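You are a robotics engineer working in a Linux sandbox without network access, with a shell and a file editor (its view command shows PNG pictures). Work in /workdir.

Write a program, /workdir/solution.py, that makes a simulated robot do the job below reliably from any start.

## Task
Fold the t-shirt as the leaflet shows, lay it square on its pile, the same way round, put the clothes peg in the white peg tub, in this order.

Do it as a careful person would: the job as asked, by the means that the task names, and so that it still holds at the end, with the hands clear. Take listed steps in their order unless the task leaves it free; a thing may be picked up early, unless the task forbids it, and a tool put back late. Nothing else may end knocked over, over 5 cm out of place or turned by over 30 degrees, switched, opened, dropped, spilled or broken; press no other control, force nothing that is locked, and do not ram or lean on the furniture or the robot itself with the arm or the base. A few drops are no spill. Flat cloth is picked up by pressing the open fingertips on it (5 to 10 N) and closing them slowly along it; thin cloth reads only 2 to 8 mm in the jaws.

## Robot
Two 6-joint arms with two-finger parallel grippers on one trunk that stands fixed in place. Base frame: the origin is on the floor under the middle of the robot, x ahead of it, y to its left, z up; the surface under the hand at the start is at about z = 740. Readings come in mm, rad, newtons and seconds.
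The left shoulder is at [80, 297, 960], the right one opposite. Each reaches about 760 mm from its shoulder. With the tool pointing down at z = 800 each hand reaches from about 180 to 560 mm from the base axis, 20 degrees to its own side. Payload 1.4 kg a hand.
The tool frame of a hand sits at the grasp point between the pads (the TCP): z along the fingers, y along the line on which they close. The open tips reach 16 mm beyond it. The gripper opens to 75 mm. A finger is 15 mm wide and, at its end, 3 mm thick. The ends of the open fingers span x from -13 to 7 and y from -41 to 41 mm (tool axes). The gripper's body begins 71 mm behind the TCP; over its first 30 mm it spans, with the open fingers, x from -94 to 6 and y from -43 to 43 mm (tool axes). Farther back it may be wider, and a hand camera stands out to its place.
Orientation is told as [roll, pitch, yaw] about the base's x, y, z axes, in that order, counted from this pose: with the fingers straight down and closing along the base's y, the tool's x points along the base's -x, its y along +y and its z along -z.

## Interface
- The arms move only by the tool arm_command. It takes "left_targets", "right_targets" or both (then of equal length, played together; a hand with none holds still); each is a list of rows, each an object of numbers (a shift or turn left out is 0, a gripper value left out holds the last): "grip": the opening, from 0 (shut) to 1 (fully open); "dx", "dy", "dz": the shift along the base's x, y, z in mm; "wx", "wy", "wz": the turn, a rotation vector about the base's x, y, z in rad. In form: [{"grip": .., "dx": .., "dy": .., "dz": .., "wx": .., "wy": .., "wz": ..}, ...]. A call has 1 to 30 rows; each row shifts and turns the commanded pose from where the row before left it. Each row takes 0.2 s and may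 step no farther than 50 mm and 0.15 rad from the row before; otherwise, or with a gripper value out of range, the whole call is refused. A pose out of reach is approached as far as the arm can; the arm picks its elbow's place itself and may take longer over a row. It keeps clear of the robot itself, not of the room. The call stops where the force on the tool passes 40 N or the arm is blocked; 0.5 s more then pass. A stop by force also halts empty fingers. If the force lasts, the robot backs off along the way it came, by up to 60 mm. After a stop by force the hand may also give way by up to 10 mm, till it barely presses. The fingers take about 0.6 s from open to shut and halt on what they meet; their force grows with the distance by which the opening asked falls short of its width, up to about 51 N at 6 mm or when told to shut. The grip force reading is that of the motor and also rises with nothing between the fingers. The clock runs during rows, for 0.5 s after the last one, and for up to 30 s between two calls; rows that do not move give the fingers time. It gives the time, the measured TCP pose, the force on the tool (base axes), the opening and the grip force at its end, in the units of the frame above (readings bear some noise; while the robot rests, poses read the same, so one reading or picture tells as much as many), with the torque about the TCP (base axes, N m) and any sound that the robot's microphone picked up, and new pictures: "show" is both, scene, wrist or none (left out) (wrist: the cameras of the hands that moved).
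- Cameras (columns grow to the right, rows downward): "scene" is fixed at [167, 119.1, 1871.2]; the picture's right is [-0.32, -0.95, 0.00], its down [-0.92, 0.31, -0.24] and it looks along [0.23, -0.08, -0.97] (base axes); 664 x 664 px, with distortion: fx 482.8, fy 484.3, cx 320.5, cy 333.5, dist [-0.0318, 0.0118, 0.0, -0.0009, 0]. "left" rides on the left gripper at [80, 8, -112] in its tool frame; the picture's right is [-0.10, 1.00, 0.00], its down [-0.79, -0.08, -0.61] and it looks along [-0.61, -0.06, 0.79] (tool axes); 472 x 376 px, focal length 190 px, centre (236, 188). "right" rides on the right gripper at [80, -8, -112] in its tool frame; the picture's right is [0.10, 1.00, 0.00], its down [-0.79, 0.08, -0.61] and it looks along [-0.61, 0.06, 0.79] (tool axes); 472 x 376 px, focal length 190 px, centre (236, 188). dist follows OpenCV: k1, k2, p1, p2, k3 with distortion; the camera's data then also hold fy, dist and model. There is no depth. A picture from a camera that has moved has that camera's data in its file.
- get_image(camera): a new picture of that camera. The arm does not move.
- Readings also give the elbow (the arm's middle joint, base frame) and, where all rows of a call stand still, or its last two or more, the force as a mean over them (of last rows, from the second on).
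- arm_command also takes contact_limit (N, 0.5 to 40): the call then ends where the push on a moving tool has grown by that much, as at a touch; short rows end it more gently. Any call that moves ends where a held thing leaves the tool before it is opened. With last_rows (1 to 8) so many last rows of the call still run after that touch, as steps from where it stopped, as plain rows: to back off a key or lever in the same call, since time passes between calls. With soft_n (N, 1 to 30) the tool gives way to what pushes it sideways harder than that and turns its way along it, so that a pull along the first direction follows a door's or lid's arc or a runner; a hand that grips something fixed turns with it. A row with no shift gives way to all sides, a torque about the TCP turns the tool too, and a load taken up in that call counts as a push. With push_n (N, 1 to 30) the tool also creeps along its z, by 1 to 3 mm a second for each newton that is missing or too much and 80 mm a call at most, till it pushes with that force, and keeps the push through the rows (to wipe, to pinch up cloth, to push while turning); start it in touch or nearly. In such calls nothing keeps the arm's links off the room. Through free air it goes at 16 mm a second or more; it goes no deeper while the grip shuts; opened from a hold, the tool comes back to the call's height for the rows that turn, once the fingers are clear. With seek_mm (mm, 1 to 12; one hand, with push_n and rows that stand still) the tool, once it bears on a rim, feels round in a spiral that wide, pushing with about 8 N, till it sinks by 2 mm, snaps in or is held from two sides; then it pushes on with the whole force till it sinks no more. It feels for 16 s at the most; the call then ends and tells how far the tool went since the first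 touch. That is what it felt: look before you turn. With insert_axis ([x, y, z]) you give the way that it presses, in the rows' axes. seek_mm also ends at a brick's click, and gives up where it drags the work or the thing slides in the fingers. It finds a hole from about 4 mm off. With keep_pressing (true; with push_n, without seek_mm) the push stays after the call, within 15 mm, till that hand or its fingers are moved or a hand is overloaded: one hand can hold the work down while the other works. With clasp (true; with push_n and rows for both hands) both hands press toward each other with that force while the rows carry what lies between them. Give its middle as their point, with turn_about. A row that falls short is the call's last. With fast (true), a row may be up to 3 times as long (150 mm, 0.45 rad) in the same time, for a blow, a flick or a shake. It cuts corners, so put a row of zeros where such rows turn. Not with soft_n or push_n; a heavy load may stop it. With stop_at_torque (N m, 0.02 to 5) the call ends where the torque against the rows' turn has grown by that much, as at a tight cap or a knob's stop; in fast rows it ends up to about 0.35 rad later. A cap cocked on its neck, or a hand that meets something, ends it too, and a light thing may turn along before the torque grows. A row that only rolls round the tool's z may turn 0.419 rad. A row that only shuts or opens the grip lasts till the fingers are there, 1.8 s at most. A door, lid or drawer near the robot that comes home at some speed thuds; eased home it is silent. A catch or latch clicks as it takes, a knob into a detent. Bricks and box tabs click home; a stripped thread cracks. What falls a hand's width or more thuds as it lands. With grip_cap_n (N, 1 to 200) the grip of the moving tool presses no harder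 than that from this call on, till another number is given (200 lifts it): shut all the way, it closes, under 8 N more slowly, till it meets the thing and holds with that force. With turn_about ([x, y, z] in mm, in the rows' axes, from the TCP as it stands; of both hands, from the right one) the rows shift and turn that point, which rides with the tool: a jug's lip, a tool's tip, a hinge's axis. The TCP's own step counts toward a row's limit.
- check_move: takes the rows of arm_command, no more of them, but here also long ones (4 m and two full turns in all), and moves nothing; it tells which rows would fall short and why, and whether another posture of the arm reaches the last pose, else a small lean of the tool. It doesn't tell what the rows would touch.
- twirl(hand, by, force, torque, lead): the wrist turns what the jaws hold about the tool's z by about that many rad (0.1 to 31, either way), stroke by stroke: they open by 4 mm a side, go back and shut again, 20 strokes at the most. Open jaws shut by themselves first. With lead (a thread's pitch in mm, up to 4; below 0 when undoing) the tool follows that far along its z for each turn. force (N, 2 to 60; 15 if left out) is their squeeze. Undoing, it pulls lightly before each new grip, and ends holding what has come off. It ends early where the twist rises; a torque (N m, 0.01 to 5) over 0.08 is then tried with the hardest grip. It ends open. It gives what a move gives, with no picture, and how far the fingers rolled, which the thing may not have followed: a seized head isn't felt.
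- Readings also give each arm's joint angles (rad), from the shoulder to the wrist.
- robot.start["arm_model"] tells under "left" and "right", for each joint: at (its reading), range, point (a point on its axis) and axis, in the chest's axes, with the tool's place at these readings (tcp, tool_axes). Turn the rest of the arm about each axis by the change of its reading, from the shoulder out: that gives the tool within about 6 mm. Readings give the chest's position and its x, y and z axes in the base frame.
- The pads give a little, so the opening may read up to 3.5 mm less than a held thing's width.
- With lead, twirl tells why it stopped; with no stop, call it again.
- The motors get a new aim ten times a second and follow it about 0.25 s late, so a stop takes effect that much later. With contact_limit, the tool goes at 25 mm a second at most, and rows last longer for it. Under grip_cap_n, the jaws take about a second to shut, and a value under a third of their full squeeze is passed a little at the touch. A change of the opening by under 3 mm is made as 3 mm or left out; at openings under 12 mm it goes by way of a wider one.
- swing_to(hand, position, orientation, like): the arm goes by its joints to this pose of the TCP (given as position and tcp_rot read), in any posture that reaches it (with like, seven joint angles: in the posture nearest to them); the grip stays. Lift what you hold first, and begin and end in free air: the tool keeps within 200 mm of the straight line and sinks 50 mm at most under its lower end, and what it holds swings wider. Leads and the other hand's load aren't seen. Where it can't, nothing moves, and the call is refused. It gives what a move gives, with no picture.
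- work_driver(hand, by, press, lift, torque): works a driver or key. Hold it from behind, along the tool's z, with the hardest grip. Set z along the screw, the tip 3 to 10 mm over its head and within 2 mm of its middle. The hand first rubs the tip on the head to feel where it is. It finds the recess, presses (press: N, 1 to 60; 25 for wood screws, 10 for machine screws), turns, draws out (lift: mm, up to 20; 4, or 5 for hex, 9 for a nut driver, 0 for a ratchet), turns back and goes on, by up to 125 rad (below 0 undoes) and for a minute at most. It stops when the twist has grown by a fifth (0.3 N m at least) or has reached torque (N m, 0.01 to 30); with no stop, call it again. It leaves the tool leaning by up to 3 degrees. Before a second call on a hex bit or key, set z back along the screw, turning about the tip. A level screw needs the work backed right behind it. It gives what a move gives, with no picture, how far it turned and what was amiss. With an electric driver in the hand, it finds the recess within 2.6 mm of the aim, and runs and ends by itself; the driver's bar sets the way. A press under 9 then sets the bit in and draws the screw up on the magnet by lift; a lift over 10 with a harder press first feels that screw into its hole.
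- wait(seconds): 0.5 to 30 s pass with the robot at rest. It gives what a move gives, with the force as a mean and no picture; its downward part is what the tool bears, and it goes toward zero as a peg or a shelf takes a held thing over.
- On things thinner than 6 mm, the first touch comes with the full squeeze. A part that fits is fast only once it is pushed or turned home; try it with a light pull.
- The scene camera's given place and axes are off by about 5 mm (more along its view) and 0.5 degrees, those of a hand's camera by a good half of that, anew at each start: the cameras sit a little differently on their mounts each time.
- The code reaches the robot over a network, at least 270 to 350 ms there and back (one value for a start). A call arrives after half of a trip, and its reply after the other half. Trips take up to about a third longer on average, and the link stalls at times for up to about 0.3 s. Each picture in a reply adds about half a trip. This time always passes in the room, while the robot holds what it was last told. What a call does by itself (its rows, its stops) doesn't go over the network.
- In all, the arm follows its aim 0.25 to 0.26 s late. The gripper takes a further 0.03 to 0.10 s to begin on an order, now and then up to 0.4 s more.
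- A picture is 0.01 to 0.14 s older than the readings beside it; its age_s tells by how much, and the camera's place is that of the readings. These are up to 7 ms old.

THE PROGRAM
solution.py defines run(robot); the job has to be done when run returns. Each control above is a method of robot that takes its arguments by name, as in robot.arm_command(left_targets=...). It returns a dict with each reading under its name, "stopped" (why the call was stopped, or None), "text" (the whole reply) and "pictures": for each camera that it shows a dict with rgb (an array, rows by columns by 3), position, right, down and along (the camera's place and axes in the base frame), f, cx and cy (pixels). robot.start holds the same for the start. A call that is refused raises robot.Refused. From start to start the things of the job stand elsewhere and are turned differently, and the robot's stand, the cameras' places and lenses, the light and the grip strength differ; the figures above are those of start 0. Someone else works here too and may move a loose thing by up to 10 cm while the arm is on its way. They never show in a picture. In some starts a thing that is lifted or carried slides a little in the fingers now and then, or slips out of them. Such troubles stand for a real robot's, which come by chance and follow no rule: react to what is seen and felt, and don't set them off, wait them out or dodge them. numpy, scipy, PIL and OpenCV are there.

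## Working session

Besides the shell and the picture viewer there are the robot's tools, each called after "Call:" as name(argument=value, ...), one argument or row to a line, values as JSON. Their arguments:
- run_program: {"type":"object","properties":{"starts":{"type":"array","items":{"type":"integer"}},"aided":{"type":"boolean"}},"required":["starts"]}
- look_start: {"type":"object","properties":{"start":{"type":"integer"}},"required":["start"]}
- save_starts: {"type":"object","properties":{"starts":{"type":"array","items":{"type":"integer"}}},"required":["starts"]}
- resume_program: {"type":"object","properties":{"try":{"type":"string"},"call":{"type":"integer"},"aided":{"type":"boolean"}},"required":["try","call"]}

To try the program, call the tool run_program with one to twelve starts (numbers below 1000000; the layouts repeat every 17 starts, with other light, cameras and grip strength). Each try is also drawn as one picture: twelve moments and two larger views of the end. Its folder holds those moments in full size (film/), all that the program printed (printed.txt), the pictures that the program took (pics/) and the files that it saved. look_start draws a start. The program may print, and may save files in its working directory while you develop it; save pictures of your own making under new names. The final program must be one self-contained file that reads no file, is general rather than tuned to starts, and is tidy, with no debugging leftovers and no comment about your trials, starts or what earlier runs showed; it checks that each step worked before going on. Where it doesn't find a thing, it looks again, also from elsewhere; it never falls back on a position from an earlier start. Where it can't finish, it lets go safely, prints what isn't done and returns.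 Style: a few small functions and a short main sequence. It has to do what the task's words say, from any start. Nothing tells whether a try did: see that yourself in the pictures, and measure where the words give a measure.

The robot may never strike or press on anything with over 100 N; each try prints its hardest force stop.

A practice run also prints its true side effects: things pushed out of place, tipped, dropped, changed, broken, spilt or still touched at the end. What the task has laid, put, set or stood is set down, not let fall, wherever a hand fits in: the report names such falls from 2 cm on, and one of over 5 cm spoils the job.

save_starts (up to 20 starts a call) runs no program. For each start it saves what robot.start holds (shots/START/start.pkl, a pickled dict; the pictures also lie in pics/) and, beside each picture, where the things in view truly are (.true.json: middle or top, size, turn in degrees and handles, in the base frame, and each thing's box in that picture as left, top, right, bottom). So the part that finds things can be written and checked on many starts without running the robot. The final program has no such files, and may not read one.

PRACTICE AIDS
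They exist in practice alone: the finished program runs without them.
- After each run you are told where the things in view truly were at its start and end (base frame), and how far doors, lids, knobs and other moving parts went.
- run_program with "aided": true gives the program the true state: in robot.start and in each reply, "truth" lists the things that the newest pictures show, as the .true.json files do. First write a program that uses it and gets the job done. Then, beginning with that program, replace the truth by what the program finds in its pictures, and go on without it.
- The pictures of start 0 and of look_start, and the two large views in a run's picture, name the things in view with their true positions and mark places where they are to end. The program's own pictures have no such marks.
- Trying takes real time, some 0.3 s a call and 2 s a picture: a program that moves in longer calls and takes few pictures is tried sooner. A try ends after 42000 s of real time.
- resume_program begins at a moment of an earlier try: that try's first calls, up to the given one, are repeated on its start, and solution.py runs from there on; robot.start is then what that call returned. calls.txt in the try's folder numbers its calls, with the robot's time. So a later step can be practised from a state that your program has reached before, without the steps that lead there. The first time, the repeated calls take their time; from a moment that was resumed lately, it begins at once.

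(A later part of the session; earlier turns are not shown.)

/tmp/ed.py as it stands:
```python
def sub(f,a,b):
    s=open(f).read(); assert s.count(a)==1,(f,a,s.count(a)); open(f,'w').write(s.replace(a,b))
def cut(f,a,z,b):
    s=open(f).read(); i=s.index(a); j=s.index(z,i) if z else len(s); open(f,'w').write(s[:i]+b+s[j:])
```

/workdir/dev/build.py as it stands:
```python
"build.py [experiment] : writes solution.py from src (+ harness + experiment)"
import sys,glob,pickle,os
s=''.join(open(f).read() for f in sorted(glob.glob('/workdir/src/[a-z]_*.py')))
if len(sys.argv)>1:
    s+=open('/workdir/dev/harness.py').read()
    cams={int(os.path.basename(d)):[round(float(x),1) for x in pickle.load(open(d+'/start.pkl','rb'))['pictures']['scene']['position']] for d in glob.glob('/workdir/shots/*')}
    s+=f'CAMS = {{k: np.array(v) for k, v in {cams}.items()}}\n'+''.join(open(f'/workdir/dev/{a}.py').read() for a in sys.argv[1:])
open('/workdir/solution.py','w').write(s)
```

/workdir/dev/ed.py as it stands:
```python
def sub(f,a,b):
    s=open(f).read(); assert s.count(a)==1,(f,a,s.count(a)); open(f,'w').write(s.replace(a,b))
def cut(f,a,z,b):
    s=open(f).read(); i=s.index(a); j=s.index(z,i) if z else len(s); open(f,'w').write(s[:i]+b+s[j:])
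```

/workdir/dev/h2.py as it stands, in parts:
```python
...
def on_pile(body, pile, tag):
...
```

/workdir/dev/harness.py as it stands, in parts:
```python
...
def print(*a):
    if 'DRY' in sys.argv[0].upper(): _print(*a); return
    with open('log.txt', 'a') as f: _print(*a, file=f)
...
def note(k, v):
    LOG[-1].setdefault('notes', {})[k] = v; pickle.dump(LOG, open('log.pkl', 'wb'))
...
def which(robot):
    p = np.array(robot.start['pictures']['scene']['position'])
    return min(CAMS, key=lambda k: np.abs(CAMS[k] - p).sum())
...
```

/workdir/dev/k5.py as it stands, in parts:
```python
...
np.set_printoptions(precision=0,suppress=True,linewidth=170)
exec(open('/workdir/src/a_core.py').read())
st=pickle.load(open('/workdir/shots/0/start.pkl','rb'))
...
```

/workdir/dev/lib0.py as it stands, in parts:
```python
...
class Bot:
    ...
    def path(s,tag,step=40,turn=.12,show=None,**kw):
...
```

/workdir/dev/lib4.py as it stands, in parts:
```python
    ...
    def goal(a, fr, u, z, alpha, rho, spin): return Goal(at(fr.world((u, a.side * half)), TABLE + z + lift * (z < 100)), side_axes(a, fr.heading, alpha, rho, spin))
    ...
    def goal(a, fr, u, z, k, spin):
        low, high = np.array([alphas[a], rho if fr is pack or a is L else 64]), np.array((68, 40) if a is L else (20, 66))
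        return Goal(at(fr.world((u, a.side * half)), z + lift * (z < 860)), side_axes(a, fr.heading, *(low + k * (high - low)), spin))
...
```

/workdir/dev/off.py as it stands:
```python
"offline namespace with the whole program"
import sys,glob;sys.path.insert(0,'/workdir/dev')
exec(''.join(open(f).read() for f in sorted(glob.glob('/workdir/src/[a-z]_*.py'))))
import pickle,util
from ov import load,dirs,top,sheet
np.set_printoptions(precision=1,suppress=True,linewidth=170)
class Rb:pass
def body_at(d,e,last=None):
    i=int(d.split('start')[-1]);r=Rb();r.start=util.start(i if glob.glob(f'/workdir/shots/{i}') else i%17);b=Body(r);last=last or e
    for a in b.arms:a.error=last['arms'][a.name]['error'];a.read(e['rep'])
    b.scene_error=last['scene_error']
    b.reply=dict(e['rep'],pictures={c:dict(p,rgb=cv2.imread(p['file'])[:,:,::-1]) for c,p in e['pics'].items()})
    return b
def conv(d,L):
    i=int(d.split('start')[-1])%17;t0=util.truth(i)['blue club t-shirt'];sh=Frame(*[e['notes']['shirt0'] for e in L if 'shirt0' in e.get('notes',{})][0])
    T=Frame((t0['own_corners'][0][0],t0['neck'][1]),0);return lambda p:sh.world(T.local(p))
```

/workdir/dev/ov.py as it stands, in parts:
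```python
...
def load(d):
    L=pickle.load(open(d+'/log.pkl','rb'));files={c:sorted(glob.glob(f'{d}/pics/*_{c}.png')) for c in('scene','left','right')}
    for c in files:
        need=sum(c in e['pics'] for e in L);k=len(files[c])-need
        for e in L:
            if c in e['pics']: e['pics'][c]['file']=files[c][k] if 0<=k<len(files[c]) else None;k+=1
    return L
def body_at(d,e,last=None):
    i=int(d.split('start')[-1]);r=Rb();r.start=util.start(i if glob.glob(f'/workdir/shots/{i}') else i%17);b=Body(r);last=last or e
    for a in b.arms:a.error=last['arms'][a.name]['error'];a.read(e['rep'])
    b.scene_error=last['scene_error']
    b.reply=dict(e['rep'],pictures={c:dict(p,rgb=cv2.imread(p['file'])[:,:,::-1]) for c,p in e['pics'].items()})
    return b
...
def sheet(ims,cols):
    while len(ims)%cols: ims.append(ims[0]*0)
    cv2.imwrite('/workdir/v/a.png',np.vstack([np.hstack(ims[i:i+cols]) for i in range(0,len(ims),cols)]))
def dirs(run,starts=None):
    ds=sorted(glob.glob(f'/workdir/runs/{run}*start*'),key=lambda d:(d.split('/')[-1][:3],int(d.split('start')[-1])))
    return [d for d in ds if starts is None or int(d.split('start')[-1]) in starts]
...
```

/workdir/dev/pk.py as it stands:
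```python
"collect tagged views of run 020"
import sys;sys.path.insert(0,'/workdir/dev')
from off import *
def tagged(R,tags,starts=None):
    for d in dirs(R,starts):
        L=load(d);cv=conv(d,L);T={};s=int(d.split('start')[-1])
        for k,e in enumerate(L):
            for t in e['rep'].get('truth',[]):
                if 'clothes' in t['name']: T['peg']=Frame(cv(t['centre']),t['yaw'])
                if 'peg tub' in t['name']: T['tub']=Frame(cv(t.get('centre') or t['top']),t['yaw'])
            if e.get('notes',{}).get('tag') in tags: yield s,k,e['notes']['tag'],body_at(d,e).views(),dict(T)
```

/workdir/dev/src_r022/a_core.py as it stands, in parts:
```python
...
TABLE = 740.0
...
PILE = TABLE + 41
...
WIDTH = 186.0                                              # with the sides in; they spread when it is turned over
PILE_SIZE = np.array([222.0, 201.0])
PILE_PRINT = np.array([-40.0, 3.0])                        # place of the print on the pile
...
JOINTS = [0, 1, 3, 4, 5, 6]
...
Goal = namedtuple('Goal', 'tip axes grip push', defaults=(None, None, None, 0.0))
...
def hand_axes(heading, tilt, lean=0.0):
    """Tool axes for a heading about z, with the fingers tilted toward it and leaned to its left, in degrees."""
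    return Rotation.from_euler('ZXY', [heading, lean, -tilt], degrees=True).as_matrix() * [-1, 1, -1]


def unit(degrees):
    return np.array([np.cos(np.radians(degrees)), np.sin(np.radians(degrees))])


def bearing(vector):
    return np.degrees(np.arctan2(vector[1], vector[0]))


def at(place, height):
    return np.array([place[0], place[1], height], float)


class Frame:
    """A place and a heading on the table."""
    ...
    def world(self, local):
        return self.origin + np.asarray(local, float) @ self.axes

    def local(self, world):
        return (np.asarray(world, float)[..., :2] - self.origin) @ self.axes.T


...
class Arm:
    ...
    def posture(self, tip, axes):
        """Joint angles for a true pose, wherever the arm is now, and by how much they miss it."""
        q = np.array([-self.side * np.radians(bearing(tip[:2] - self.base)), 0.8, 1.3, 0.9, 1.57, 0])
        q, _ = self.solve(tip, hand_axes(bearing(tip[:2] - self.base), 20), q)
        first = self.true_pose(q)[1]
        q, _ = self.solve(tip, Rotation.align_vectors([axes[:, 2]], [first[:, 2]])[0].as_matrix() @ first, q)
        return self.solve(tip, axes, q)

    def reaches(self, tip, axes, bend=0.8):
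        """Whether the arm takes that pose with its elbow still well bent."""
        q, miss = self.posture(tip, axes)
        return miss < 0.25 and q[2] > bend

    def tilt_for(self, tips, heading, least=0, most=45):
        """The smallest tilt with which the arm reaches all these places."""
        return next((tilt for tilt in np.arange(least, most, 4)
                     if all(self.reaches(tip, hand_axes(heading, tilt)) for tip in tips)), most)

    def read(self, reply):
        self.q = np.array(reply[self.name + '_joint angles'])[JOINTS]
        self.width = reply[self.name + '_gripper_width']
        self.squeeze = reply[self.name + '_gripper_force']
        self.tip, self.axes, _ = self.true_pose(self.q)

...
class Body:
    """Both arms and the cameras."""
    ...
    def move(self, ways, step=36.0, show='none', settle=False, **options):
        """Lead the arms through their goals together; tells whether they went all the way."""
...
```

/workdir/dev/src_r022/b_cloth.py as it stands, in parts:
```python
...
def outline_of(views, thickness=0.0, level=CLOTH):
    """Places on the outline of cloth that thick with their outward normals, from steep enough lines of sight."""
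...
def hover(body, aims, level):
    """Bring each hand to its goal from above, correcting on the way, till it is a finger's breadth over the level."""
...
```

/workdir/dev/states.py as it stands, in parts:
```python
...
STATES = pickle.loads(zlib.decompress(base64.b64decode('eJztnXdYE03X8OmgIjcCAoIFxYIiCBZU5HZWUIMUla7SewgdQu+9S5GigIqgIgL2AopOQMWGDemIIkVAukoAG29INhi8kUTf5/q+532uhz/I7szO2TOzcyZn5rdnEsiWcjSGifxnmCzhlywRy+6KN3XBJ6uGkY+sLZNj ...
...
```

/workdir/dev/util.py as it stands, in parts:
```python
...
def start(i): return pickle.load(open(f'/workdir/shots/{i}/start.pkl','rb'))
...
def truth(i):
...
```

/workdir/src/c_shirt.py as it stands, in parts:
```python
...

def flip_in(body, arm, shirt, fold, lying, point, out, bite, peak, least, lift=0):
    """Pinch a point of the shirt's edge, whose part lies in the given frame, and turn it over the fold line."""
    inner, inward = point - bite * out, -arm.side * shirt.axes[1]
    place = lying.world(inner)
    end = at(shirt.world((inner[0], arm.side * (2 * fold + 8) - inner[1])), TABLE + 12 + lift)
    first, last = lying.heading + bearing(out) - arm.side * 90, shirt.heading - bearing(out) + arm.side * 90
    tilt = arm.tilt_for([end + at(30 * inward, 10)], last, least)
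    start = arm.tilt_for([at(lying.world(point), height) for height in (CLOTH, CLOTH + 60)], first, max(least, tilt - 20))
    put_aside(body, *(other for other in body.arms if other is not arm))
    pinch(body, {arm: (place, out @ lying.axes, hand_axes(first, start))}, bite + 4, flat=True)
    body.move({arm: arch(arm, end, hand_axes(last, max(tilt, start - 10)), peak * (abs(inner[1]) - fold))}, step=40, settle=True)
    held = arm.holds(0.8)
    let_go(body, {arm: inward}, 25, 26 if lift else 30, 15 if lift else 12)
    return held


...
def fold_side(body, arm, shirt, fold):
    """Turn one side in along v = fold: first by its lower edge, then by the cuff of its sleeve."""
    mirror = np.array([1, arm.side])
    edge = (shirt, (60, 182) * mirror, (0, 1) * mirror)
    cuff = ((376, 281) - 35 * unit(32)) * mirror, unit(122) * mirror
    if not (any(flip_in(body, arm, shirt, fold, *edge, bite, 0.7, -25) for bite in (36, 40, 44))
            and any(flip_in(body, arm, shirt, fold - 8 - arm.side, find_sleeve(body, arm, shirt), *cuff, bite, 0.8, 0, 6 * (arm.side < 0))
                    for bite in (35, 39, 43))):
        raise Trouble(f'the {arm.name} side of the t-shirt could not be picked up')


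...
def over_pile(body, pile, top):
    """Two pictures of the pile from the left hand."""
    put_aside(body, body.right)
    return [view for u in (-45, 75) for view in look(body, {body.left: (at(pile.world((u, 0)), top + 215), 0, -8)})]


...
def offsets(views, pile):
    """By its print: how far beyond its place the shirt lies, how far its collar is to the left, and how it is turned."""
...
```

View /workdir/runs/025_start1010/film.png

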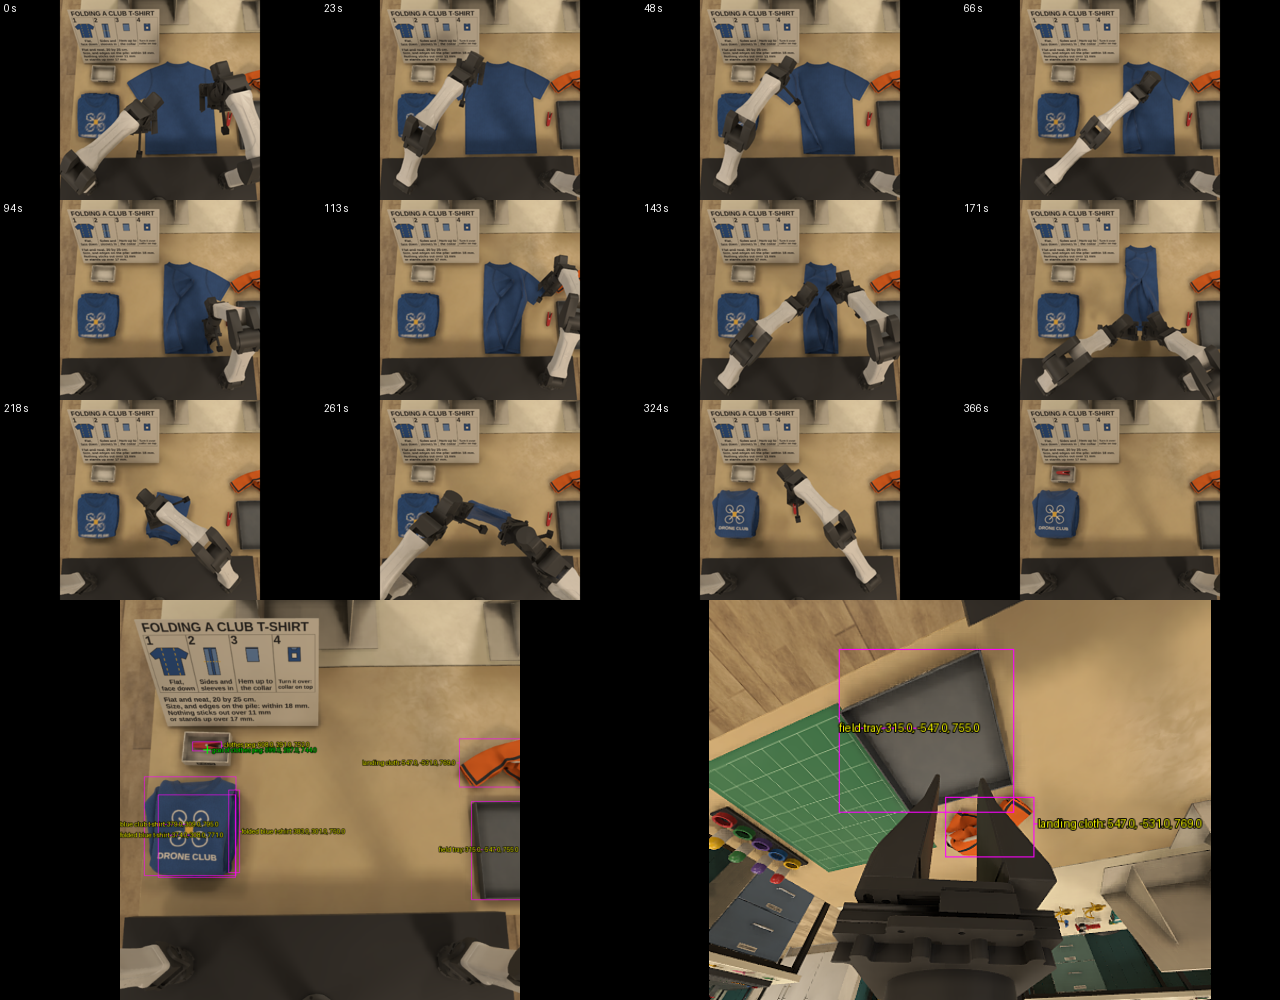

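```bash
cd /workdir; cat > dev/mk2.py <<'E'
"mk2.py R:start ... -> dev/states.py with the state after check_laid"
import sys,base64,zlib;sys.path.insert(0,'/workdir/dev')
from pk import *
S=[]
for a in sys.argv[1:]:
    R,s=a.split(':');d=dirs(R,[int(s)])[0];L=load(d);st=util.start(int(s))
    N=lambda t:[e['notes'][t] for e in L if t in e.get('notes',{})]
    k=[k for k,e in enumerate(L) if 'offsets' in e.get('notes',{}) and e['who']=='travel'][0]
    tr=util.truth(int(s)%17)
    S.append(dict(start=int(s),stage='laid',t=L[k]['t'],arms=L[k]['arms'],scene_error=L[k]['scene_error'],pile=N('pilefit')[0][:2],pack=N('pack')[-1],shirt0=N('shirt0')[0],t0=tr['blue club t-shirt'],model=st['arm_model']))
    c=[l.split() for l in open(d+'/calls.txt')];print(d,'resume call',[int(x[0])+1 for x in c if abs(float(x[1])-L[k]['t'])<0.3],L[k]['t'])
open('dev/states.py','w').write('import base64, zlib\nSTATES = pickle.loads(zlib.decompress(base64.b64decode(%r)))\n'%base64.b64encode(zlib.compress(pickle.dumps(S))).decode()+'''
def restore(robot):
    global CONV, BODY, SHIRT0
    s = min(STATES, key=lambda s: abs(s['t'] - robot.start['t']) + np.abs(np.array(robot.start['left_joint angles'])[JOINTS] - s['arms']['left']['q']).sum() * 20)
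    robot.start.setdefault('arm_model', s['model']); robot.start.setdefault('chest position', [0, 0, 960.])
    body = BODY = Body(robot); body.scene_error = s['scene_error']
    for a in body.arms:
        o = s['arms'][a.name]
        a.error, a.height_error, a.order, a.aim, a.lag, a.slack, a.goal = o['error'], o['height'], o['order'], o['aim'], o['lag'], o['slack'], Goal(*o['goal'])
        a.grip = a.goal.grip; a.read(robot.start)
    SHIRT0 = Frame(*s['shirt0']); T = Frame((s['t0']['own_corners'][0][0], s['t0']['neck'][1]), 0); CONV = lambda p: SHIRT0.world(T.local(p))
    print('resumed', s['start'], s['stage'], s['t'], robot.start['t'])
    return body, Frame(*s['pile']), s
''')
E
cat dev/util.py | head -20; ls shots | tr '\n' ' '
```

```text
import pickle,json,glob,numpy as np,cv2
from scipy.spatial.transform import Rotation as Rot
np.set_printoptions(precision=1,suppress=True,linewidth=160)
def start(i): return pickle.load(open(f'/workdir/shots/{i}/start.pkl','rb'))
def loadpic(path):
    p=json.load(open(path[:-4]+'.json'))
    for k in ('position','right','down','along'): p[k]=np.array(p[k],float)
    p['rgb']=cv2.imread(path)[:,:,::-1].copy()
    return p
def K(p): return np.array([[p['f'],0,p['cx']],[0,p.get('fy',p['f']),p['cy']],[0,0,1.]])
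def Rm(p): return np.array([p['right'],p['down'],p['along']],float)
def ray(p,uv):
    uv=np.asarray(uv,float).reshape(-1,1,2)
    n=cv2.undistortPoints(uv,K(p),np.array(p.get('dist',np.zeros(5)),float)).reshape(-1,2)
    return np.c_[n,np.ones(len(n))]@Rm(p)
def onplane(p,uv,z):
    d=ray(p,uv); o=np.array(p['position'])
    return o+d*((z-o[2])/d[:,2])[:,None]
def proj(p,X):
    c=(np.asarray(X,float)-p['position'])@Rm(p).T
0 1 10 107 108 11 12 120 128 13 133 14 15 16 18 2 20 21 22 23 24 25 26 27 28 29 3 30 31 32 33 34 36 37 4 40 47 5 6 7 8 9 
```

Call:
save_starts(
  starts=[1003,1004,1006,1010,1018],
)

```text
shots/1003: start.pkl, pics/000_scene.true.json, pics/000_right.true.json, pics/000_left.true.json
shots/1004: start.pkl, pics/000_scene.true.json, pics/000_right.true.json, pics/000_left.true.json
shots/1006: start.pkl, pics/000_scene.true.json, pics/000_right.true.json, pics/000_left.true.json
shots/1010: start.pkl, pics/000_scene.true.json, pics/000_right.true.json, pics/000_left.true.json
shots/1018: start.pkl, pics/000_scene.true.json, pics/000_right.true.json, pics/000_left.true.json
```

```bash
cd /workdir; python dev/mk2.py 025:1010 025:1006 025:1003 025:1004 025:1018; cat > dev/x12.py <<'E'
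US = np.arange(-90, 101, 15)
def prof(views, fr):
    p, n = outline_of(views, 10, PILE + 4); p = fr.local(p); n = n @ fr.axes.T
    return np.array([[np.median(s * p[m, 1]) if (m := (s * n[:, 1] > .6) & (abs(p[:, 0] - u) < 8) & (abs(s * p[:, 1] - 105) < 45)).sum() > 2 else np.nan for u in US] for s in (1, -1)])
def see(body, pile, tag):
    views = over_pile(body, pile, PILE + 20); note('tag', tag); note('pile', (pile.origin, pile.heading))
    for row in prof(views, pile): print('   prof', tag, ' '.join(f'{x:3.0f}' for x in row))
    offsets(views[:1], pile)
def tuck(body, pile, side, u, v):
    arm = body.left
    heading = pile.heading + side * 90
    place = lambda v, z: at(pile.world((u, side * (v + 10))), PILE + z)
    lean = next((lean for lean in range(0, 40, 4) if all(arm.reaches(place(w, z), hand_axes(heading, 0, side * -lean)) for w in (v, 135) for z in (0, 60))), 40)
    print('   lean', lean)
    axes = hand_axes(heading, 0, -side * lean)
    hover(body, {arm: Goal(place(135, 0), axes, 0.8)}, PILE - 22)
    body.move({arm: [Goal(place(112, -3)), Goal(place(98, 2)), Goal(place(v, 3))]}, step=6, settle=True, show='both')
    body.move({arm: [Goal(place(125, 4)), Goal(place(130, 90))]}, step=20)
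def run(robot):
    body, pile, s = restore(robot)
    see(body, pile, 'before')
    for side in 1, -1:
        tuck(body, pile, side, 55, 88)
    see(body, pile, 'after')
    on_pile(body, pile, 'end')
E
python - <<'E' 2>&1 | grep -v WARN
import sys;sys.path.insert(0,'/workdir/dev')
from pk import *
PILES = {1: (363, 326, 14), 2: (323, 381, -10), 3: (375, 496, -2), 6: (309, 500, 2), 12: (360, 295, 8), 13: (378, 459, -2), 14: (333, 454, 9), 7: (374, 308, 1)}
r=Rb();r.start=util.start(0);b=Body(r);arm=b.left;print(np.degrees(arm.low),np.degrees(arm.high))
for k,(x,y,h) in PILES.items():
    pile=Frame((x,y),h)
    for side in 1,-1:
        print(k,side,[(lean,np.degrees((o:=arm.posture(at(pile.world((55,side*145)),PILE+60),hand_axes(h+side*90,0,-side*lean)))[0][[2,5]]).round().tolist(),round(o[1],1)) for lean in (0,10)],hand_axes(h+side*90,0,-side*10)[:,2].round(2).tolist())
E
```

```text
/workdir/runs/025_start1010 resume call [97] 287.8
/workdir/runs/025_start1006 resume call [107] 321.9
/workdir/runs/025_start1003 resume call [96] 290.4
/workdir/runs/025_start1004 resume call [95] 280.4
/workdir/runs/025_start1018 resume call [102] 293.5
[-144.   -84.    22.9  -84.    20.1 -114. ] [169.  114.  166.2  84.  160.4 114. ]
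1 1 [(0, [97.0, 69.0], np.float64(0.0)), (10, [109.0, 67.0], np.float64(0.0))] [0.17, 0.04, -0.98]
1 -1 [(0, [82.0, -57.0], np.float64(0.0)), (10, [95.0, -55.0], np.float64(0.0))] [0.17, 0.04, -0.98]
2 1 [(0, [79.0, 44.0], np.float64(0.0)), (10, [90.0, 41.0], np.float64(0.0))] [0.17, -0.03, -0.98]
2 -1 [(0, [118.0, -79.0], np.float64(0.0)), (10, [129.0, -77.0], np.float64(0.0))] [0.17, -0.03, -0.98]
3 1 [(0, [23.0, 50.0], np.float64(4.4)), (10, [39.0, 41.0], np.float64(0.0))] [0.17, -0.01, -0.98]
3 -1 [(0, [102.0, -93.0], np.float64(0.0)), (10, [115.0, -94.0], np.float64(0.0))] [0.17, -0.01, -0.98]
6 1 [(0, [52.0, 39.0], np.float64(0.0)), (10, [67.0, 37.0], np.float64(0.0))] [0.17, 0.01, -0.98]
6 -1 [(0, [117.0, -91.0], np.float64(0.1)), (10, [128.0, -91.0], np.float64(0.1))] [0.17, 0.01, -0.98]
12 1 [(0, [98.0, 68.0], np.float64(0.0)), (10, [110.0, 67.0], np.float64(0.0))] [0.17, 0.02, -0.98]
12 -1 [(0, [83.0, -56.0], np.float64(0.0)), (10, [96.0, -54.0], np.float64(0.0))] [0.17, 0.02, -0.98]
13 1 [(0, [31.0, 46.0], np.float64(0.0)), (10, [57.0, 44.0], np.float64(0.0))] [0.17, -0.01, -0.98]
13 -1 [(0, [101.0, -88.0], np.float64(0.0)), (10, [114.0, -87.0], np.float64(0.0))] [0.17, -0.01, -0.98]
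14 1 [(0, [69.0, 50.0], np.float64(0.0)), (10, [83.0, 47.0], np.float64(0.0))] [0.17, 0.03, -0.98]
14 -1 [(0, [104.0, -78.0], np.float64(0.0)), (10, [116.0, -77.0], np.float64(0.0))] [0.17, 0.03, -0.98]
7 1 [(0, [86.0, 63.0], np.float64(0.0)), (10, [99.0, 61.0], np.float64(0.0))] [0.17, 0.0, -0.98]
7 -1 [(0, [87.0, -64.0], np.float64(0.0)), (10, [100.0, -62.0], np.float64(0.0))] [0.17, 0.0, -0.98]
```

```bash
cd /workdir; python - <<'E'
import sys; sys.path.insert(0,'dev')
from ed import *
cut('dev/x12.py',"    lean = next","    hover(","""    tilt = arm.tilt_for([place(135, 0), place(135, 60)], heading)
    print('   tilt', tilt)
    axes = hand_axes(heading, tilt)
""")
E
python dev/build.py h2 states x12; python -c "import solution"
```

```text
(no output)
```

Call:
resume_program(
  try="025_start1010",
  call=97,
  aided=true,
)

```text
start 1010: the program ran to its end; ended at 339 s after 17 calls; force stops 0; side effects: none; picture: runs/027_start1010/film.png
truly, at the start (base frame, mm): blue club t-shirt middle [434.0, -120.0, 742.0], its own corners (two of the hem, then the upper outer ends) [[174.0, -302.0, 742.0], [174.0, 62.0, 743.0], [561.0, 155.0, 743.0], [561.0, -395.0, 743.0]], the middle of its top edge [658.0, -120.0, 742.0], 100% lying open; clothes peg middle [346.0, -375.0, 748.0], turned -15.0 degrees; white peg tub top [602.0, 287.0, 744.0], turned -93.0 degrees; folded blue t-shirt middle [374.0, 308.0, 771.0], turned -89.0 degrees; folded blue t-shirt middle [383.0, 301.0, 750.0], turned -91.0 degrees; field tray middle [315.0, -547.0, 755.0], turned -90.0 degrees; landing cloth middle [547.0, -531.0, 769.0], its own corners [[525.0, -513.0, 767.0], [570.0, -633.0, 745.0], [479.0, -430.0, 766.0], [564.0, -472.0, 740.0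]], 16% lying open
truly, at the end (base frame, mm): blue club t-shirt middle [384.0, 315.0, 794.0], its own corners (two of the hem, then the upper outer ends) [[485.0, 415.0, 776.0], [470.0, 274.0, 784.0], [454.0, 353.0, 797.0], [420.0, 234.0, 800.0]], the middle of its top edge [506.0, 318.0, 761.0], 27% lying open; clothes peg middle [346.0, -375.0, 748.0], turned -15.0 degrees; white peg tub top [602.0, 287.0, 744.0], turned -93.0 degrees; field tray middle [315.0, -547.0, 755.0], turned -90.0 degrees; folded blue t-shirt middle [374.0, 308.0, 771.0], turned -89.0 degrees; folded blue t-shirt middle [383.0, 301.0, 750.0], turned -91.0 degrees; landing cloth middle [547.0, -531.0, 769.0], its own corners [[525.0, -513.0, 767.0], [570.0, -633.0, 745.0], [479.0, -430.0, 766.0], [564.0, -472.0, 740.0]], 16% lying open; peg tub middle [602.0, 287.0, 756.0], turned -93.0 degrees
```

```bash
cd /workdir; d=$(ls -d runs/* | tail -1); echo $d; grep -v spot $d/log.txt | cut -c1-170
```

```text
runs/027_start1010
resumed 1003 laid 290.4 290.1
  1 travel    t=292.8 T=63436 l tip [287.1 394.  989.4] miss [  2.1 -22.4 -26.6] F [4.4, 0.8, 2.5] w 74.8 0.0 
  2 travel    t=295.3 T=63444 l tip [ 410.9  415.7 1011.6] miss [ 6.  -4.7 -4.4] F [-8.5, -1.4, -5.2] w 74.8 0.1 
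   prof before nan nan nan nan nan nan nan nan nan nan nan nan nan
   prof before nan nan nan nan nan nan 137 111 116 133 135 nan nan
   offsets [53.2 39.9  4. ]
   tilt 0
  3 travel    t=299.4 T=63455 l tip [382.2 565.6 863.2] miss [2.  0.9 4.2] F [0.4, 0.7, 2.4] w 60.3 0.0 
  4 hover     t=301.5 T=63461 l tip [385.4 568.4 808.4] miss [5.3 3.8 4.4] F [0.6, 0.9, 3.0] w 60.3 0.0 
  5 hover     t=303.2 T=63465 l tip [378.7 564.6 790. ] miss [-1.5 -0.  -1. ] F [1.0, -0.5, 3.2] w 60.3 0.2 
  6 tuck      t=306.5 T=63474 l tip [383.5 514.2 781.1] miss [ 1.8 -3.5 -2.9] F [5.7, 5.4, -2.0] w 60.3 0.0 
  7 tuck      t=309.1 T=63481 l tip [380.8 559.9 869. ] miss [ 0.5  0.2 -2. ] F [1.1, 0.3, -3.6] w 60.3 0.1 
   tilt 0
  8 travel    t=315.3 T=63494 l tip [393.9 277.9 859.2] miss [4.1 3.1 0.2] F [8.1, -1.1, -0.4] w 60.3 0.1 
  9 hover     t=317.5 T=63528 l tip [390.7 278.7 803.4] miss [ 1.   3.9 -0.6] F [-0.8, -0.1, 2.9] w 60.3 0.1 
 10 hover     t=319.2 T=63588 l tip [391.6 274.4 794.5] miss [ 1.8 -0.4  3.5] F [0.4, 0.7, 5.1] w 60.3 0.0 
 11 hover     t=320.9 T=63656 l tip [392.3 274.3 792.8] miss [ 2.6 -0.5  9.8] F [-0.2, 0.4, 8.1] w 60.3 0.5 
 12 hover     t=322.6 T=63722 l tip [391.6 274.6 791.1] miss [ 1.9 -0.2 14.1] F [-2.6, 0.8, 12.1] w 60.4 0.5 
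 13 tuck      t=325.9 T=63877 l tip [397.9 314.3 791.1] miss [ 9.7 -7.5  7.1] F [2.5, -4.8, 4.5] w 60.3 0.1 
 14 tuck      t=328.6 T=63966 l tip [399.3 278.2 866. ] miss [ 9.8 -1.6 -5. ] F [0.3, 0.5, -2.9] w 60.3 0.0 
 15 travel    t=332.8 T=63976 l tip [ 289.3  419.2 1008.7] miss [ 4.3  2.8 -7.3] F [-0.9, -0.2, -3.0] w 74.8 0.1 
 16 travel    t=335.3 T=63982 l tip [ 410.   415.7 1010.4] miss [ 5.1 -4.7 -5.6] F [-9.3, -1.9, -6.0] w 74.8 0.1 
   prof after nan nan nan nan nan nan nan nan nan nan nan nan nan
   prof after nan nan nan nan nan nan nan 107 107 117 nan nan nan
   offsets [56.3 38.1  0. ]
 17 travel    t=339.1 T=63992 l tip [ 332.4   64.  1001.5] miss [2.4 4.  1.5] F [-7.7, 7.1, -6.1] w 74.8 0.1 
   on pile end middle [14.5  2.2] corners [ 137.   91.  -98.   93. -102.  -80.  122.  -94.] top 817.0 neck [132.2   7.7] fit [-32.1 109.1]
```

```bash
cd /workdir; sed -n 94,98p runs/025_start1010/calls.txt; grep -n "t=28[5-9]\|t=29[0-3]" runs/025_start1010/log.txt | cut -c1-100; python - <<'E'
import sys; sys.path.insert(0,'dev')
from ed import *
sub('dev/mk2.py',"    S.append(dict(start=int(s),stage='laid',t=L[k]['t'],arms=L[k]['arms'],scene_error=L[k]['scene_error']","    for j in k,k+1: S.append(dict(start=int(s),stage='laid',t=L[j]['t'],arms=L[j]['arms'],scene_error=L[j]['scene_error']")
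E
python dev/mk2.py 025:1010 025:1006 025:1003 025:1004 025:1018;  python dev/build.py h2 states x12
```

```text
94 281.2 s arm_command
95 285.2 s arm_command
96 287.8 s arm_command
97 290.1 s arm_command
98 292.7 s arm_command
166: 95 travel    t=285.2 T=57409 l tip [ 321.2  313.9 1012.6] miss [ 1.9  6.2 -3.4] F [-5.8, -0.1, 
167: 96 travel    t=287.8 T=57415 l tip [ 438.5  309.5 1017. ] miss [-0.8 -0.8  1. ] F [-9.1, 0.5, -
170: 97 travel    t=290.1 T=57421 l tip [423.7 391.2 988. ] miss [ 3.7  1.2 -2. ] F [-0.1, -0.4, 2.4
174: 98 travel    t=292.7 T=57429 l tip [464.8 288.4 967.9] miss [-0.3 -2.5  2.9] F [-10.8, -0.3, -5
/workdir/runs/025_start1010 resume call [97] 287.8
/workdir/runs/025_start1006 resume call [107] 321.9
/workdir/runs/025_start1003 resume call [96] 290.4
/workdir/runs/025_start1004 resume call [95] 280.4
/workdir/runs/025_start1018 resume call [102] 293.5
```

Call:
resume_program(
  try="025_start1010",
  call=97,
  aided=true,
)

```text
start 1010: the program ran to its end; ended at 338 s after 17 calls; force stops 0; side effects: none; picture: runs/028_start1010/film.png
truly, at the start (base frame, mm): blue club t-shirt middle [434.0, -120.0, 742.0], its own corners (two of the hem, then the upper outer ends) [[174.0, -302.0, 742.0], [174.0, 62.0, 743.0], [561.0, 155.0, 743.0], [561.0, -395.0, 743.0]], the middle of its top edge [658.0, -120.0, 742.0], 100% lying open; clothes peg middle [346.0, -375.0, 748.0], turned -15.0 degrees; white peg tub top [602.0, 287.0, 744.0], turned -93.0 degrees; folded blue t-shirt middle [374.0, 308.0, 771.0], turned -89.0 degrees; folded blue t-shirt middle [383.0, 301.0, 750.0], turned -91.0 degrees; field tray middle [315.0, -547.0, 755.0], turned -90.0 degrees; landing cloth middle [547.0, -531.0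, 769.0], its own corners [[525.0, -513.0, 767.0], [570.0, -633.0, 745.0], [479.0, -430.0, 766.0], [564.0, -472.0, 740.0]], 16% lying open
truly, at the end (base frame, mm): blue club t-shirt middle [379.0, 307.0, 794.0], its own corners (two of the hem, then the upper outer ends) [[489.0, 405.0, 776.0], [460.0, 272.0, 785.0], [453.0, 343.0, 799.0], [412.0, 229.0, 806.0]], the middle of its top edge [502.0, 299.0, 770.0], 28% lying open; clothes peg middle [346.0, -375.0, 748.0], turned -15.0 degrees; white peg tub top [602.0, 287.0, 744.0], turned -93.0 degrees; field tray middle [315.0, -547.0, 755.0], turned -90.0 degrees; folded blue t-shirt middle [374.0, 304.0, 771.0], turned -92.0 degrees; folded blue t-shirt middle [383.0, 301.0, 750.0], turned -91.0 degrees; landing cloth middle [547.0, -531.0, 769.0], its own corners [[525.0, -513.0, 767.0], [570.0, -633.0, 745.0], [479.0, -430.0, 766.0], [564.0, -472.0, 740.0]], 16% lying open; peg tub middle [602.0, 287.0, 756.0], turned -93.0 degrees
```

```bash
cd /workdir; d=$(ls -d runs/* | tail -1); echo $d; grep -v spot $d/log.txt | cut -c1-170
```

```text
runs/028_start1010
resumed 1010 laid 290.1 290.1
  1 travel    t=292.6 T=64216 l tip [ 317.   308.1 1016.1] miss [-2.3  0.5  0.1] F [4.4, 1.4, 3.2] w 74.8 0.0 
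  2 travel    t=295.0 T=64224 l tip [ 439.6  310.5 1019.5] miss [0.2 0.2 3.5] F [-8.7, 1.2, -5.4] w 74.8 0.1 
   prof before  95  96 100 101 103 105 108 110 111 114 118 111  98
   prof before  87  90  93  95  96  96  98  98 101 103 106 106 104
   offsets [17.5 -4.3 -2. ]
   tilt 0
  3 travel    t=299.1 T=64239 l tip [411.8 457.3 857.3] miss [-4.3  2.5 -1.7] F [-0.6, 0.0, 2.2] w 60.3 0.0 
  4 hover     t=301.2 T=64244 l tip [415.4 458.6 804. ] miss [-0.7  3.8 -0. ] F [-0.7, -0.7, 3.7] w 60.3 0.0 
  5 hover     t=302.9 T=64248 l tip [415.6 454.1 790.2] miss [-0.5 -0.7 -0.8] F [-1.1, -0.3, 3.1] w 60.3 0.2 
  6 tuck      t=306.2 T=64305 l tip [418.2 408.3 778.2] miss [ 1.   0.5 -5.8] F [6.6, 4.0, -2.0] w 60.3 0.1 
  7 tuck      t=308.9 T=64374 l tip [422.2 449.6 872.1] miss [ 6.  -0.3  1.1] F [1.1, -0.1, -3.5] w 60.3 0.1 
   tilt 0
  8 travel    t=315.1 T=64391 l tip [415.6 162.3 857. ] miss [-6.9 -2.6 -2. ] F [7.3, -3.1, -0.6] w 60.3 0.1 
  9 hover     t=317.2 T=64397 l tip [416.2 162.7 805.7] miss [-6.4 -2.2  1.7] F [-0.8, -0.2, 2.6] w 60.3 0.1 
 10 hover     t=318.9 T=64401 l tip [420.4 163.4 789.5] miss [-2.1 -1.5 -1.5] F [-1.2, -0.1, 2.7] w 60.3 0.0 
 11 hover     t=320.6 T=64406 l tip [424.4 164.5 785.6] miss [ 1.8 -0.4  2.6] F [-0.3, -0.9, 2.9] w 60.3 0.1 
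 12 hover     t=322.3 T=64412 l tip [422.8 165.6 776.7] miss [ 0.2  0.7 -0.3] F [0.1, -0.9, 2.4] w 60.3 0.1 
 13 tuck      t=325.4 T=64480 l tip [425.3 210.8 783.8] miss [ 3.8 -1.1 -0.2] F [5.8, -3.3, -1.9] w 60.3 0.1 
 14 tuck      t=328.2 T=64541 l tip [429.1 169.3 875.7] miss [ 6.7 -0.6  4.7] F [0.8, -0.2, -2.9] w 60.3 0.0 
 15 travel    t=332.1 T=64553 l tip [ 318.6  309.8 1020.8] miss [-0.8  2.2  4.8] F [0.3, -0.1, -4.9] w 74.8 0.1 
 16 travel    t=334.6 T=64561 l tip [ 441.3  309.8 1010.2] miss [ 2.  -0.5 -5.8] F [-7.2, 1.1, -4.3] w 74.8 0.0 
   prof after  95  96  99 100 100 102 104 103 104 109 112 105  92
   prof after  88  92  95  98  99 100 102 103 104 106 108 105 104
   offsets [17.5 -8.9 -4. ]
 17 travel    t=338.0 T=64569 l tip [ 328.8   60.4 1003. ] miss [-1.2  0.4  3. ] F [-7.3, 4.7, -4.6] w 74.8 0.1 
   on pile end middle [7.8 0. ] corners [-100.   94. -115.  -82.  116. -101.  131.   90.] top 818.0 neck [128.1  -0.5] fit [-2.7  6.6]
```

```bash
cd /workdir; cat > dev/tk.py <<'E'
"tk.py R: pictures of a tuck experiment"
import sys;sys.path.insert(0,'/workdir/dev')
from pk import *
ims=[]
for d in dirs(sys.argv[1],None):
    L=load(d)
    for k,e in enumerate(L):
        if 'tag' in e.get('notes',{}) and e['notes']['tag']!='end':
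            pile=Frame(*e['notes']['pile'])
            v=body_at(d,L[k-1]).views()[0];im=top(v,pile,(-160,160),(-150,150),0.8,PILE+15)
            cv2.rectangle(im,(int(43/.8),int(38/.8)),(int(257/.8),int(282/.8)),(0,0,255));cv2.putText(im,e['notes']['tag'],(3,18),0,.6,(0,0,255),2);ims.append(cv2.resize(im,(375,400)))
        elif e['who']!='travel' and 'left' in e['pics']:
            ims.append(cv2.resize(cv2.imread(e['pics']['left']['file'])[30:290,116:356],(375,400)))
sheet(ims,4)
E
python dev/tk.py 028
```

```text
(no output)
```

View /workdir/v/a.png

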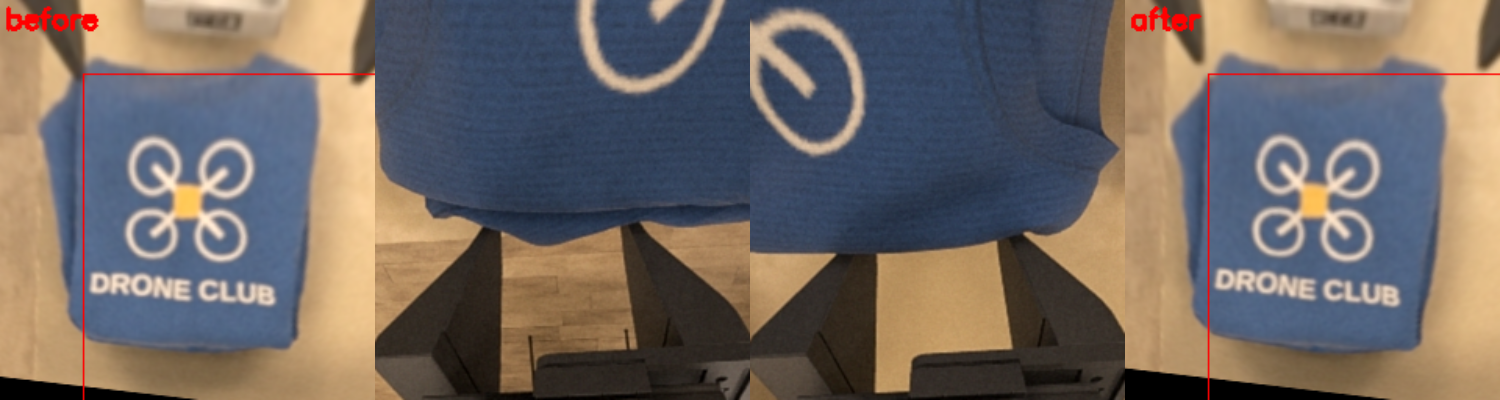

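```bash
cd /workdir; cat dev/pa.py; grep -n "def top" -A8 dev/ov.py; python dev/pa.py 025 2>&1 | grep -v WARN
```

```text
"pa.py R: the packs from above"
import sys;sys.path.insert(0,'/workdir/dev')
from pk import *
ims=[]
for d in dirs(sys.argv[1],eval(sys.argv[2]) if len(sys.argv)>2 else None):
    L=load(d);K=[k for k,e in enumerate(L) if 'pack' in e.get('notes',{})]
    if not K: continue
    k=K[0];fr=Frame(*L[k]['notes']['pack'][:2])
    parts=[]
    for kk,ur in (k,(20,150)),(k-1,(-150,20)):
        vs=body_at(d,L[kk]).views()
        a=top(vs[0],fr,ur,(-130,130),1.0,CLOTH+12);b=top(vs[1],fr,ur,(-130,130),1.0,CLOTH+12)
        if vs[0].arm.name=='right':a,b=b,a
        a[:,130:]=b[:,130:];parts.append(a)
    im=np.vstack(parts);im=np.clip((im.astype(float)/255)**0.8*255,0,255).astype(np.uint8)
    cv2.rectangle(im,(30,25),(230,275),(0,0,255))
    cv2.putText(im,d.split('start')[-1],(3,18),0,.6,(0,0,255),2);ims.append(im)
sheet(ims,5)
20:def top(view,fr,us,vs,s,z=746,raw=None):
21-    g=grid(np.arange(us[1],us[0],-1/s),np.arange(vs[1],vs[0],-1/s),z);g[...,:2]=fr.world(g[...,:2])
22-    im=view.sample(view.rgb if raw is None else raw,g)[:,:,::-1]
23-    return np.clip((np.clip(im,0,255)/255)**.8*290,0,255).astype('u1').copy()
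24-def sheet(ims,cols):
25-    while len(ims)%cols: ims.append(ims[0]*0)
26-    cv2.imwrite('/workdir/v/a.png',np.vstack([np.hstack(ims[i:i+cols]) for i in range(0,len(ims),cols)]))
27-def dirs(run,starts=None):
28-    ds=sorted(glob.glob(f'/workdir/runs/{run}*start*'),key=lambda d:(d.split('/')[-1][:3],int(d.split('start')[-1])))
```

View /workdir/v/a.png

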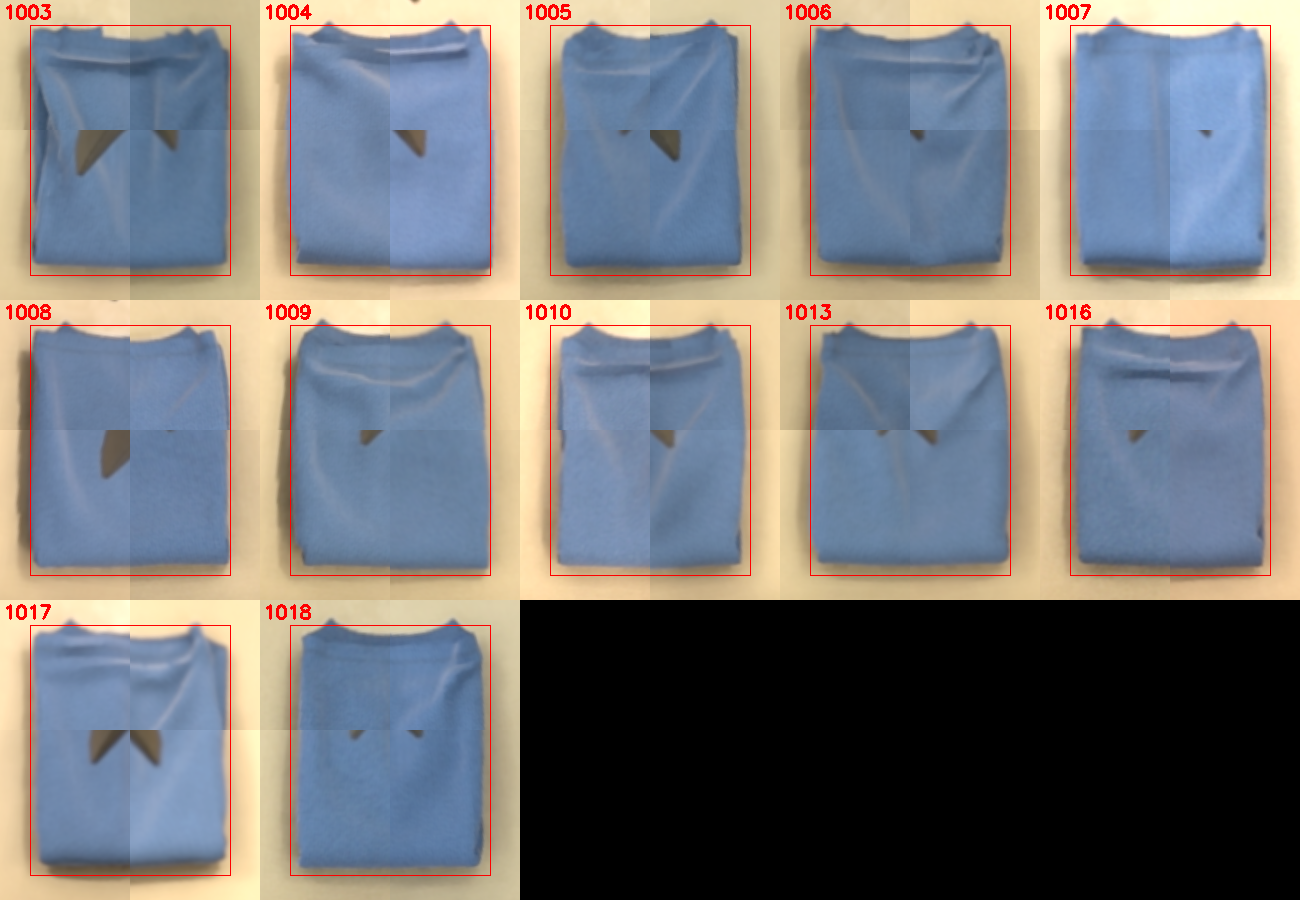

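```bash
cd /workdir; cat > dev/so.py <<'E'
"so.py R: side profiles of the laid shirts"
import sys;sys.path.insert(0,'/workdir/dev')
from pk import *
US = np.arange(-105, 106, 15)
def prof(views, fr):
    p, n = outline_of(views, 10, PILE + 4); p = fr.local(p); n = n @ fr.axes.T
    return np.array([[np.median(s * p[m, 1]) if (m := (s * n[:, 1] > .6) & (abs(p[:, 0] - u) < 8) & (abs(s * p[:, 1] - 105) < 45)).sum() > 2 else np.nan for u in US] for s in (1, -1)])
for R in sys.argv[1:]:
  A=[]
  for d in dirs(R):
    L=load(d);N=lambda t:[k for k,e in enumerate(L) if t in e.get('notes',{})]
    K=[k for k in N('offsets') if L[k]['who']=='travel']
    if not K: continue
    k=K[0];z=prof([v for e in L[k-1:k+1] for v in body_at(d,e).views()],Frame(*L[N('pilefit')[0]]['notes']['pilefit'][:2]));A.append(z)
    print(d[-4:],'lays',len(N('offsets'))-1,'median',np.nanmedian(z,1).round(),'max',np.nanmax(z,1).round(),'out',(np.nanmax(z,1)-np.nanmedian(z,1)).round(),'at',US[np.nanargmax(z,1)],'near',z[:,1].round())
  print(np.nanmean(A,0).round())
E
python dev/so.py 022 025 2>&1 | grep -v "WARN\|Warn\|nanm"
```

```text
t104 lays 1 median [ 91. 102.] max [ 94. 108.] out [4. 7.] at [60 60] near [87. 88.]
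t107 lays 1 median [ 98. 113.] max [109. 119.] out [11.  6.] at [60 75] near [ 91. 106.]
t108 lays 2 median [ 91. 119.] max [104. 131.] out [13. 12.] at [60 75] near [ 91. 100.]
t117 lays 1 median [ 98. 111.] max [113. 117.] out [15.  6.] at [45 60] near [ 95. 109.]
t119 lays 1 median [ 98. 111.] max [106. 119.] out [8. 8.] at [45 60] near [ 97. 105.]
t120 lays 1 median [108. 107.] max [117. 114.] out [9. 7.] at [45 45] near [100.  99.]
t123 lays 1 median [100. 115.] max [105. 122.] out [5. 7.] at [45 75] near [100. 101.]
t127 lays 1 median [ 93. 105.] max [100. 114.] out [7. 9.] at [60 45] near [90. 93.]
t128 lays 1 median [100. 101.] max [110. 110.] out [11. 10.] at [60 75] near [91. 93.]
t130 lays 1 median [ 97. 100.] max [101. 114.] out [ 4. 14.] at [-45  90] near [95. 90.]
t133 lays 2 median [107. 107.] max [109. 129.] out [ 2. 22.] at [ 75 105] near [107.  92.]
t135 lays 1 median [ 98. 104.] max [108. 107.] out [9. 3.] at [30 60] near [91. 98.]
[[ 94.  95.  95.  96.  97.  98.  99. 100. 101. 102. 105. 105.  99.  96.  90.]
 [ 98.  98. 100. 101. 103. 105. 106. 108. 110. 112. 115. 116. 116. 115. 106.]]
1003 lays 2 median [102. 110.] max [117. 115.] out [15.  5.] at [60 60] near [ 95. 103.]
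1004 lays 2 median [112. 102.] max [120. 111.] out [ 8. 10.] at [30 45] near [104.  93.]
1005 lays 1 median [ 90. 104.] max [ 95. 111.] out [6. 7.] at [60 75] near [85. 90.]
1006 lays 1 median [ 91. 116.] max [ 96. 128.] out [ 5. 12.] at [75 60] near [ 87. 105.]
1007 lays 1 median [96. 97.] max [105. 105.] out [9. 8.] at [60 75] near [95. 88.]
1008 lays 1 median [100. 102.] max [103. 114.] out [ 3. 12.] at [45 90] near [100.  94.]
1009 lays 3 median [101. 105.] max [110. 113.] out [9. 8.] at [30 90] near [100.  97.]
1010 lays 1 median [103.  98.] max [118. 106.] out [15.  8.] at [60 75] near [96. 87.]
1013 lays 2 median [106. 108.] max [113. 119.] out [ 7. 12.] at [45 90] near [100. 102.]
1016 lays 2 median [ 91. 105.] max [100. 115.] out [ 9. 10.] at [45 75] near [89. 95.]
1017 lays 2 median [102. 107.] max [109. 116.] out [6. 9.] at [45 60] near [100.  98.]
1018 lays 1 median [ 91. 103.] max [ 93. 115.] out [ 3. 12.] at [30 45] near [90. 94.]
[[ 92.  95.  96.  96.  97.  98.  99. 101. 102. 104. 105. 106. 103.  98.  93.]
 [ 94.  95.  97.  99. 100. 102. 103. 106. 108. 110. 112. 113. 112. 110. 106.]]
```

```bash
cd /workdir; python - <<'E'
import sys; sys.path.insert(0,'dev')
from ed import *
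f='src/c_shirt.py'
sub(f,'''def flip_in(body, arm, shirt, fold, lying, point, out, bite, peak, least, lift=0):
    """Pinch a point of the shirt's edge, whose part lies in the given frame, and turn it over the fold line."""
''','''def flip_in(body, arm, shirt, fold, slant, lying, point, out, bite, peak, least, lift=0):
    """Pinch a point of the shirt's edge, whose part lies in the given frame, and turn it over the fold line.

    That line passes the point at v = fold and slants outward toward the collar by so many degrees.
    """
''')
sub(f,'''    place = lying.world(inner)
    end = at(shirt.world((inner[0], arm.side * (2 * fold + 8) - inner[1])), TABLE + 12 + lift)
    first, last = lying.heading + bearing(out) - arm.side * 90, shirt.heading - bearing(out) + arm.side * 90
''','''    place, flap = lying.world(inner), abs(inner[1]) - fold
    end = at(shirt.world(inner + (2 * flap - 8) * unit(arm.side * (slant - 90))), TABLE + 12 + lift)
    first, last = lying.heading + bearing(out) - arm.side * 90, shirt.heading - bearing(out) + arm.side * (90 + 2 * slant)
''')
sub(f,"peak * (abs(inner[1]) - fold))","peak * flap)")
sub(f,"shirt, fold, *edge","shirt, fold - HEM[0], HEM[1], *edge")
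sub(f,"fold - 8 - arm.side, find","fold - CUFF[0] - arm.side, CUFF[1], find")
sub('src/a_core.py',"PILE_SIZE =","HEM, CUFF = (4, 2), (6, -4)\nPILE_SIZE =")
E
cat > dev/x13.py <<'E'
_run13 = run
def run(robot):
    global HEM, CUFF, stow_peg
    s = which(robot)
    if s in (1004, 1006, 1008, 1010, 1016, 1018): HEM, CUFF = (6, 3), (6, -7)
    print('variant', s, HEM, CUFF)
    stow_peg = lambda body: None
    _run13(robot)
E
echo
```

```text
(no output)
```

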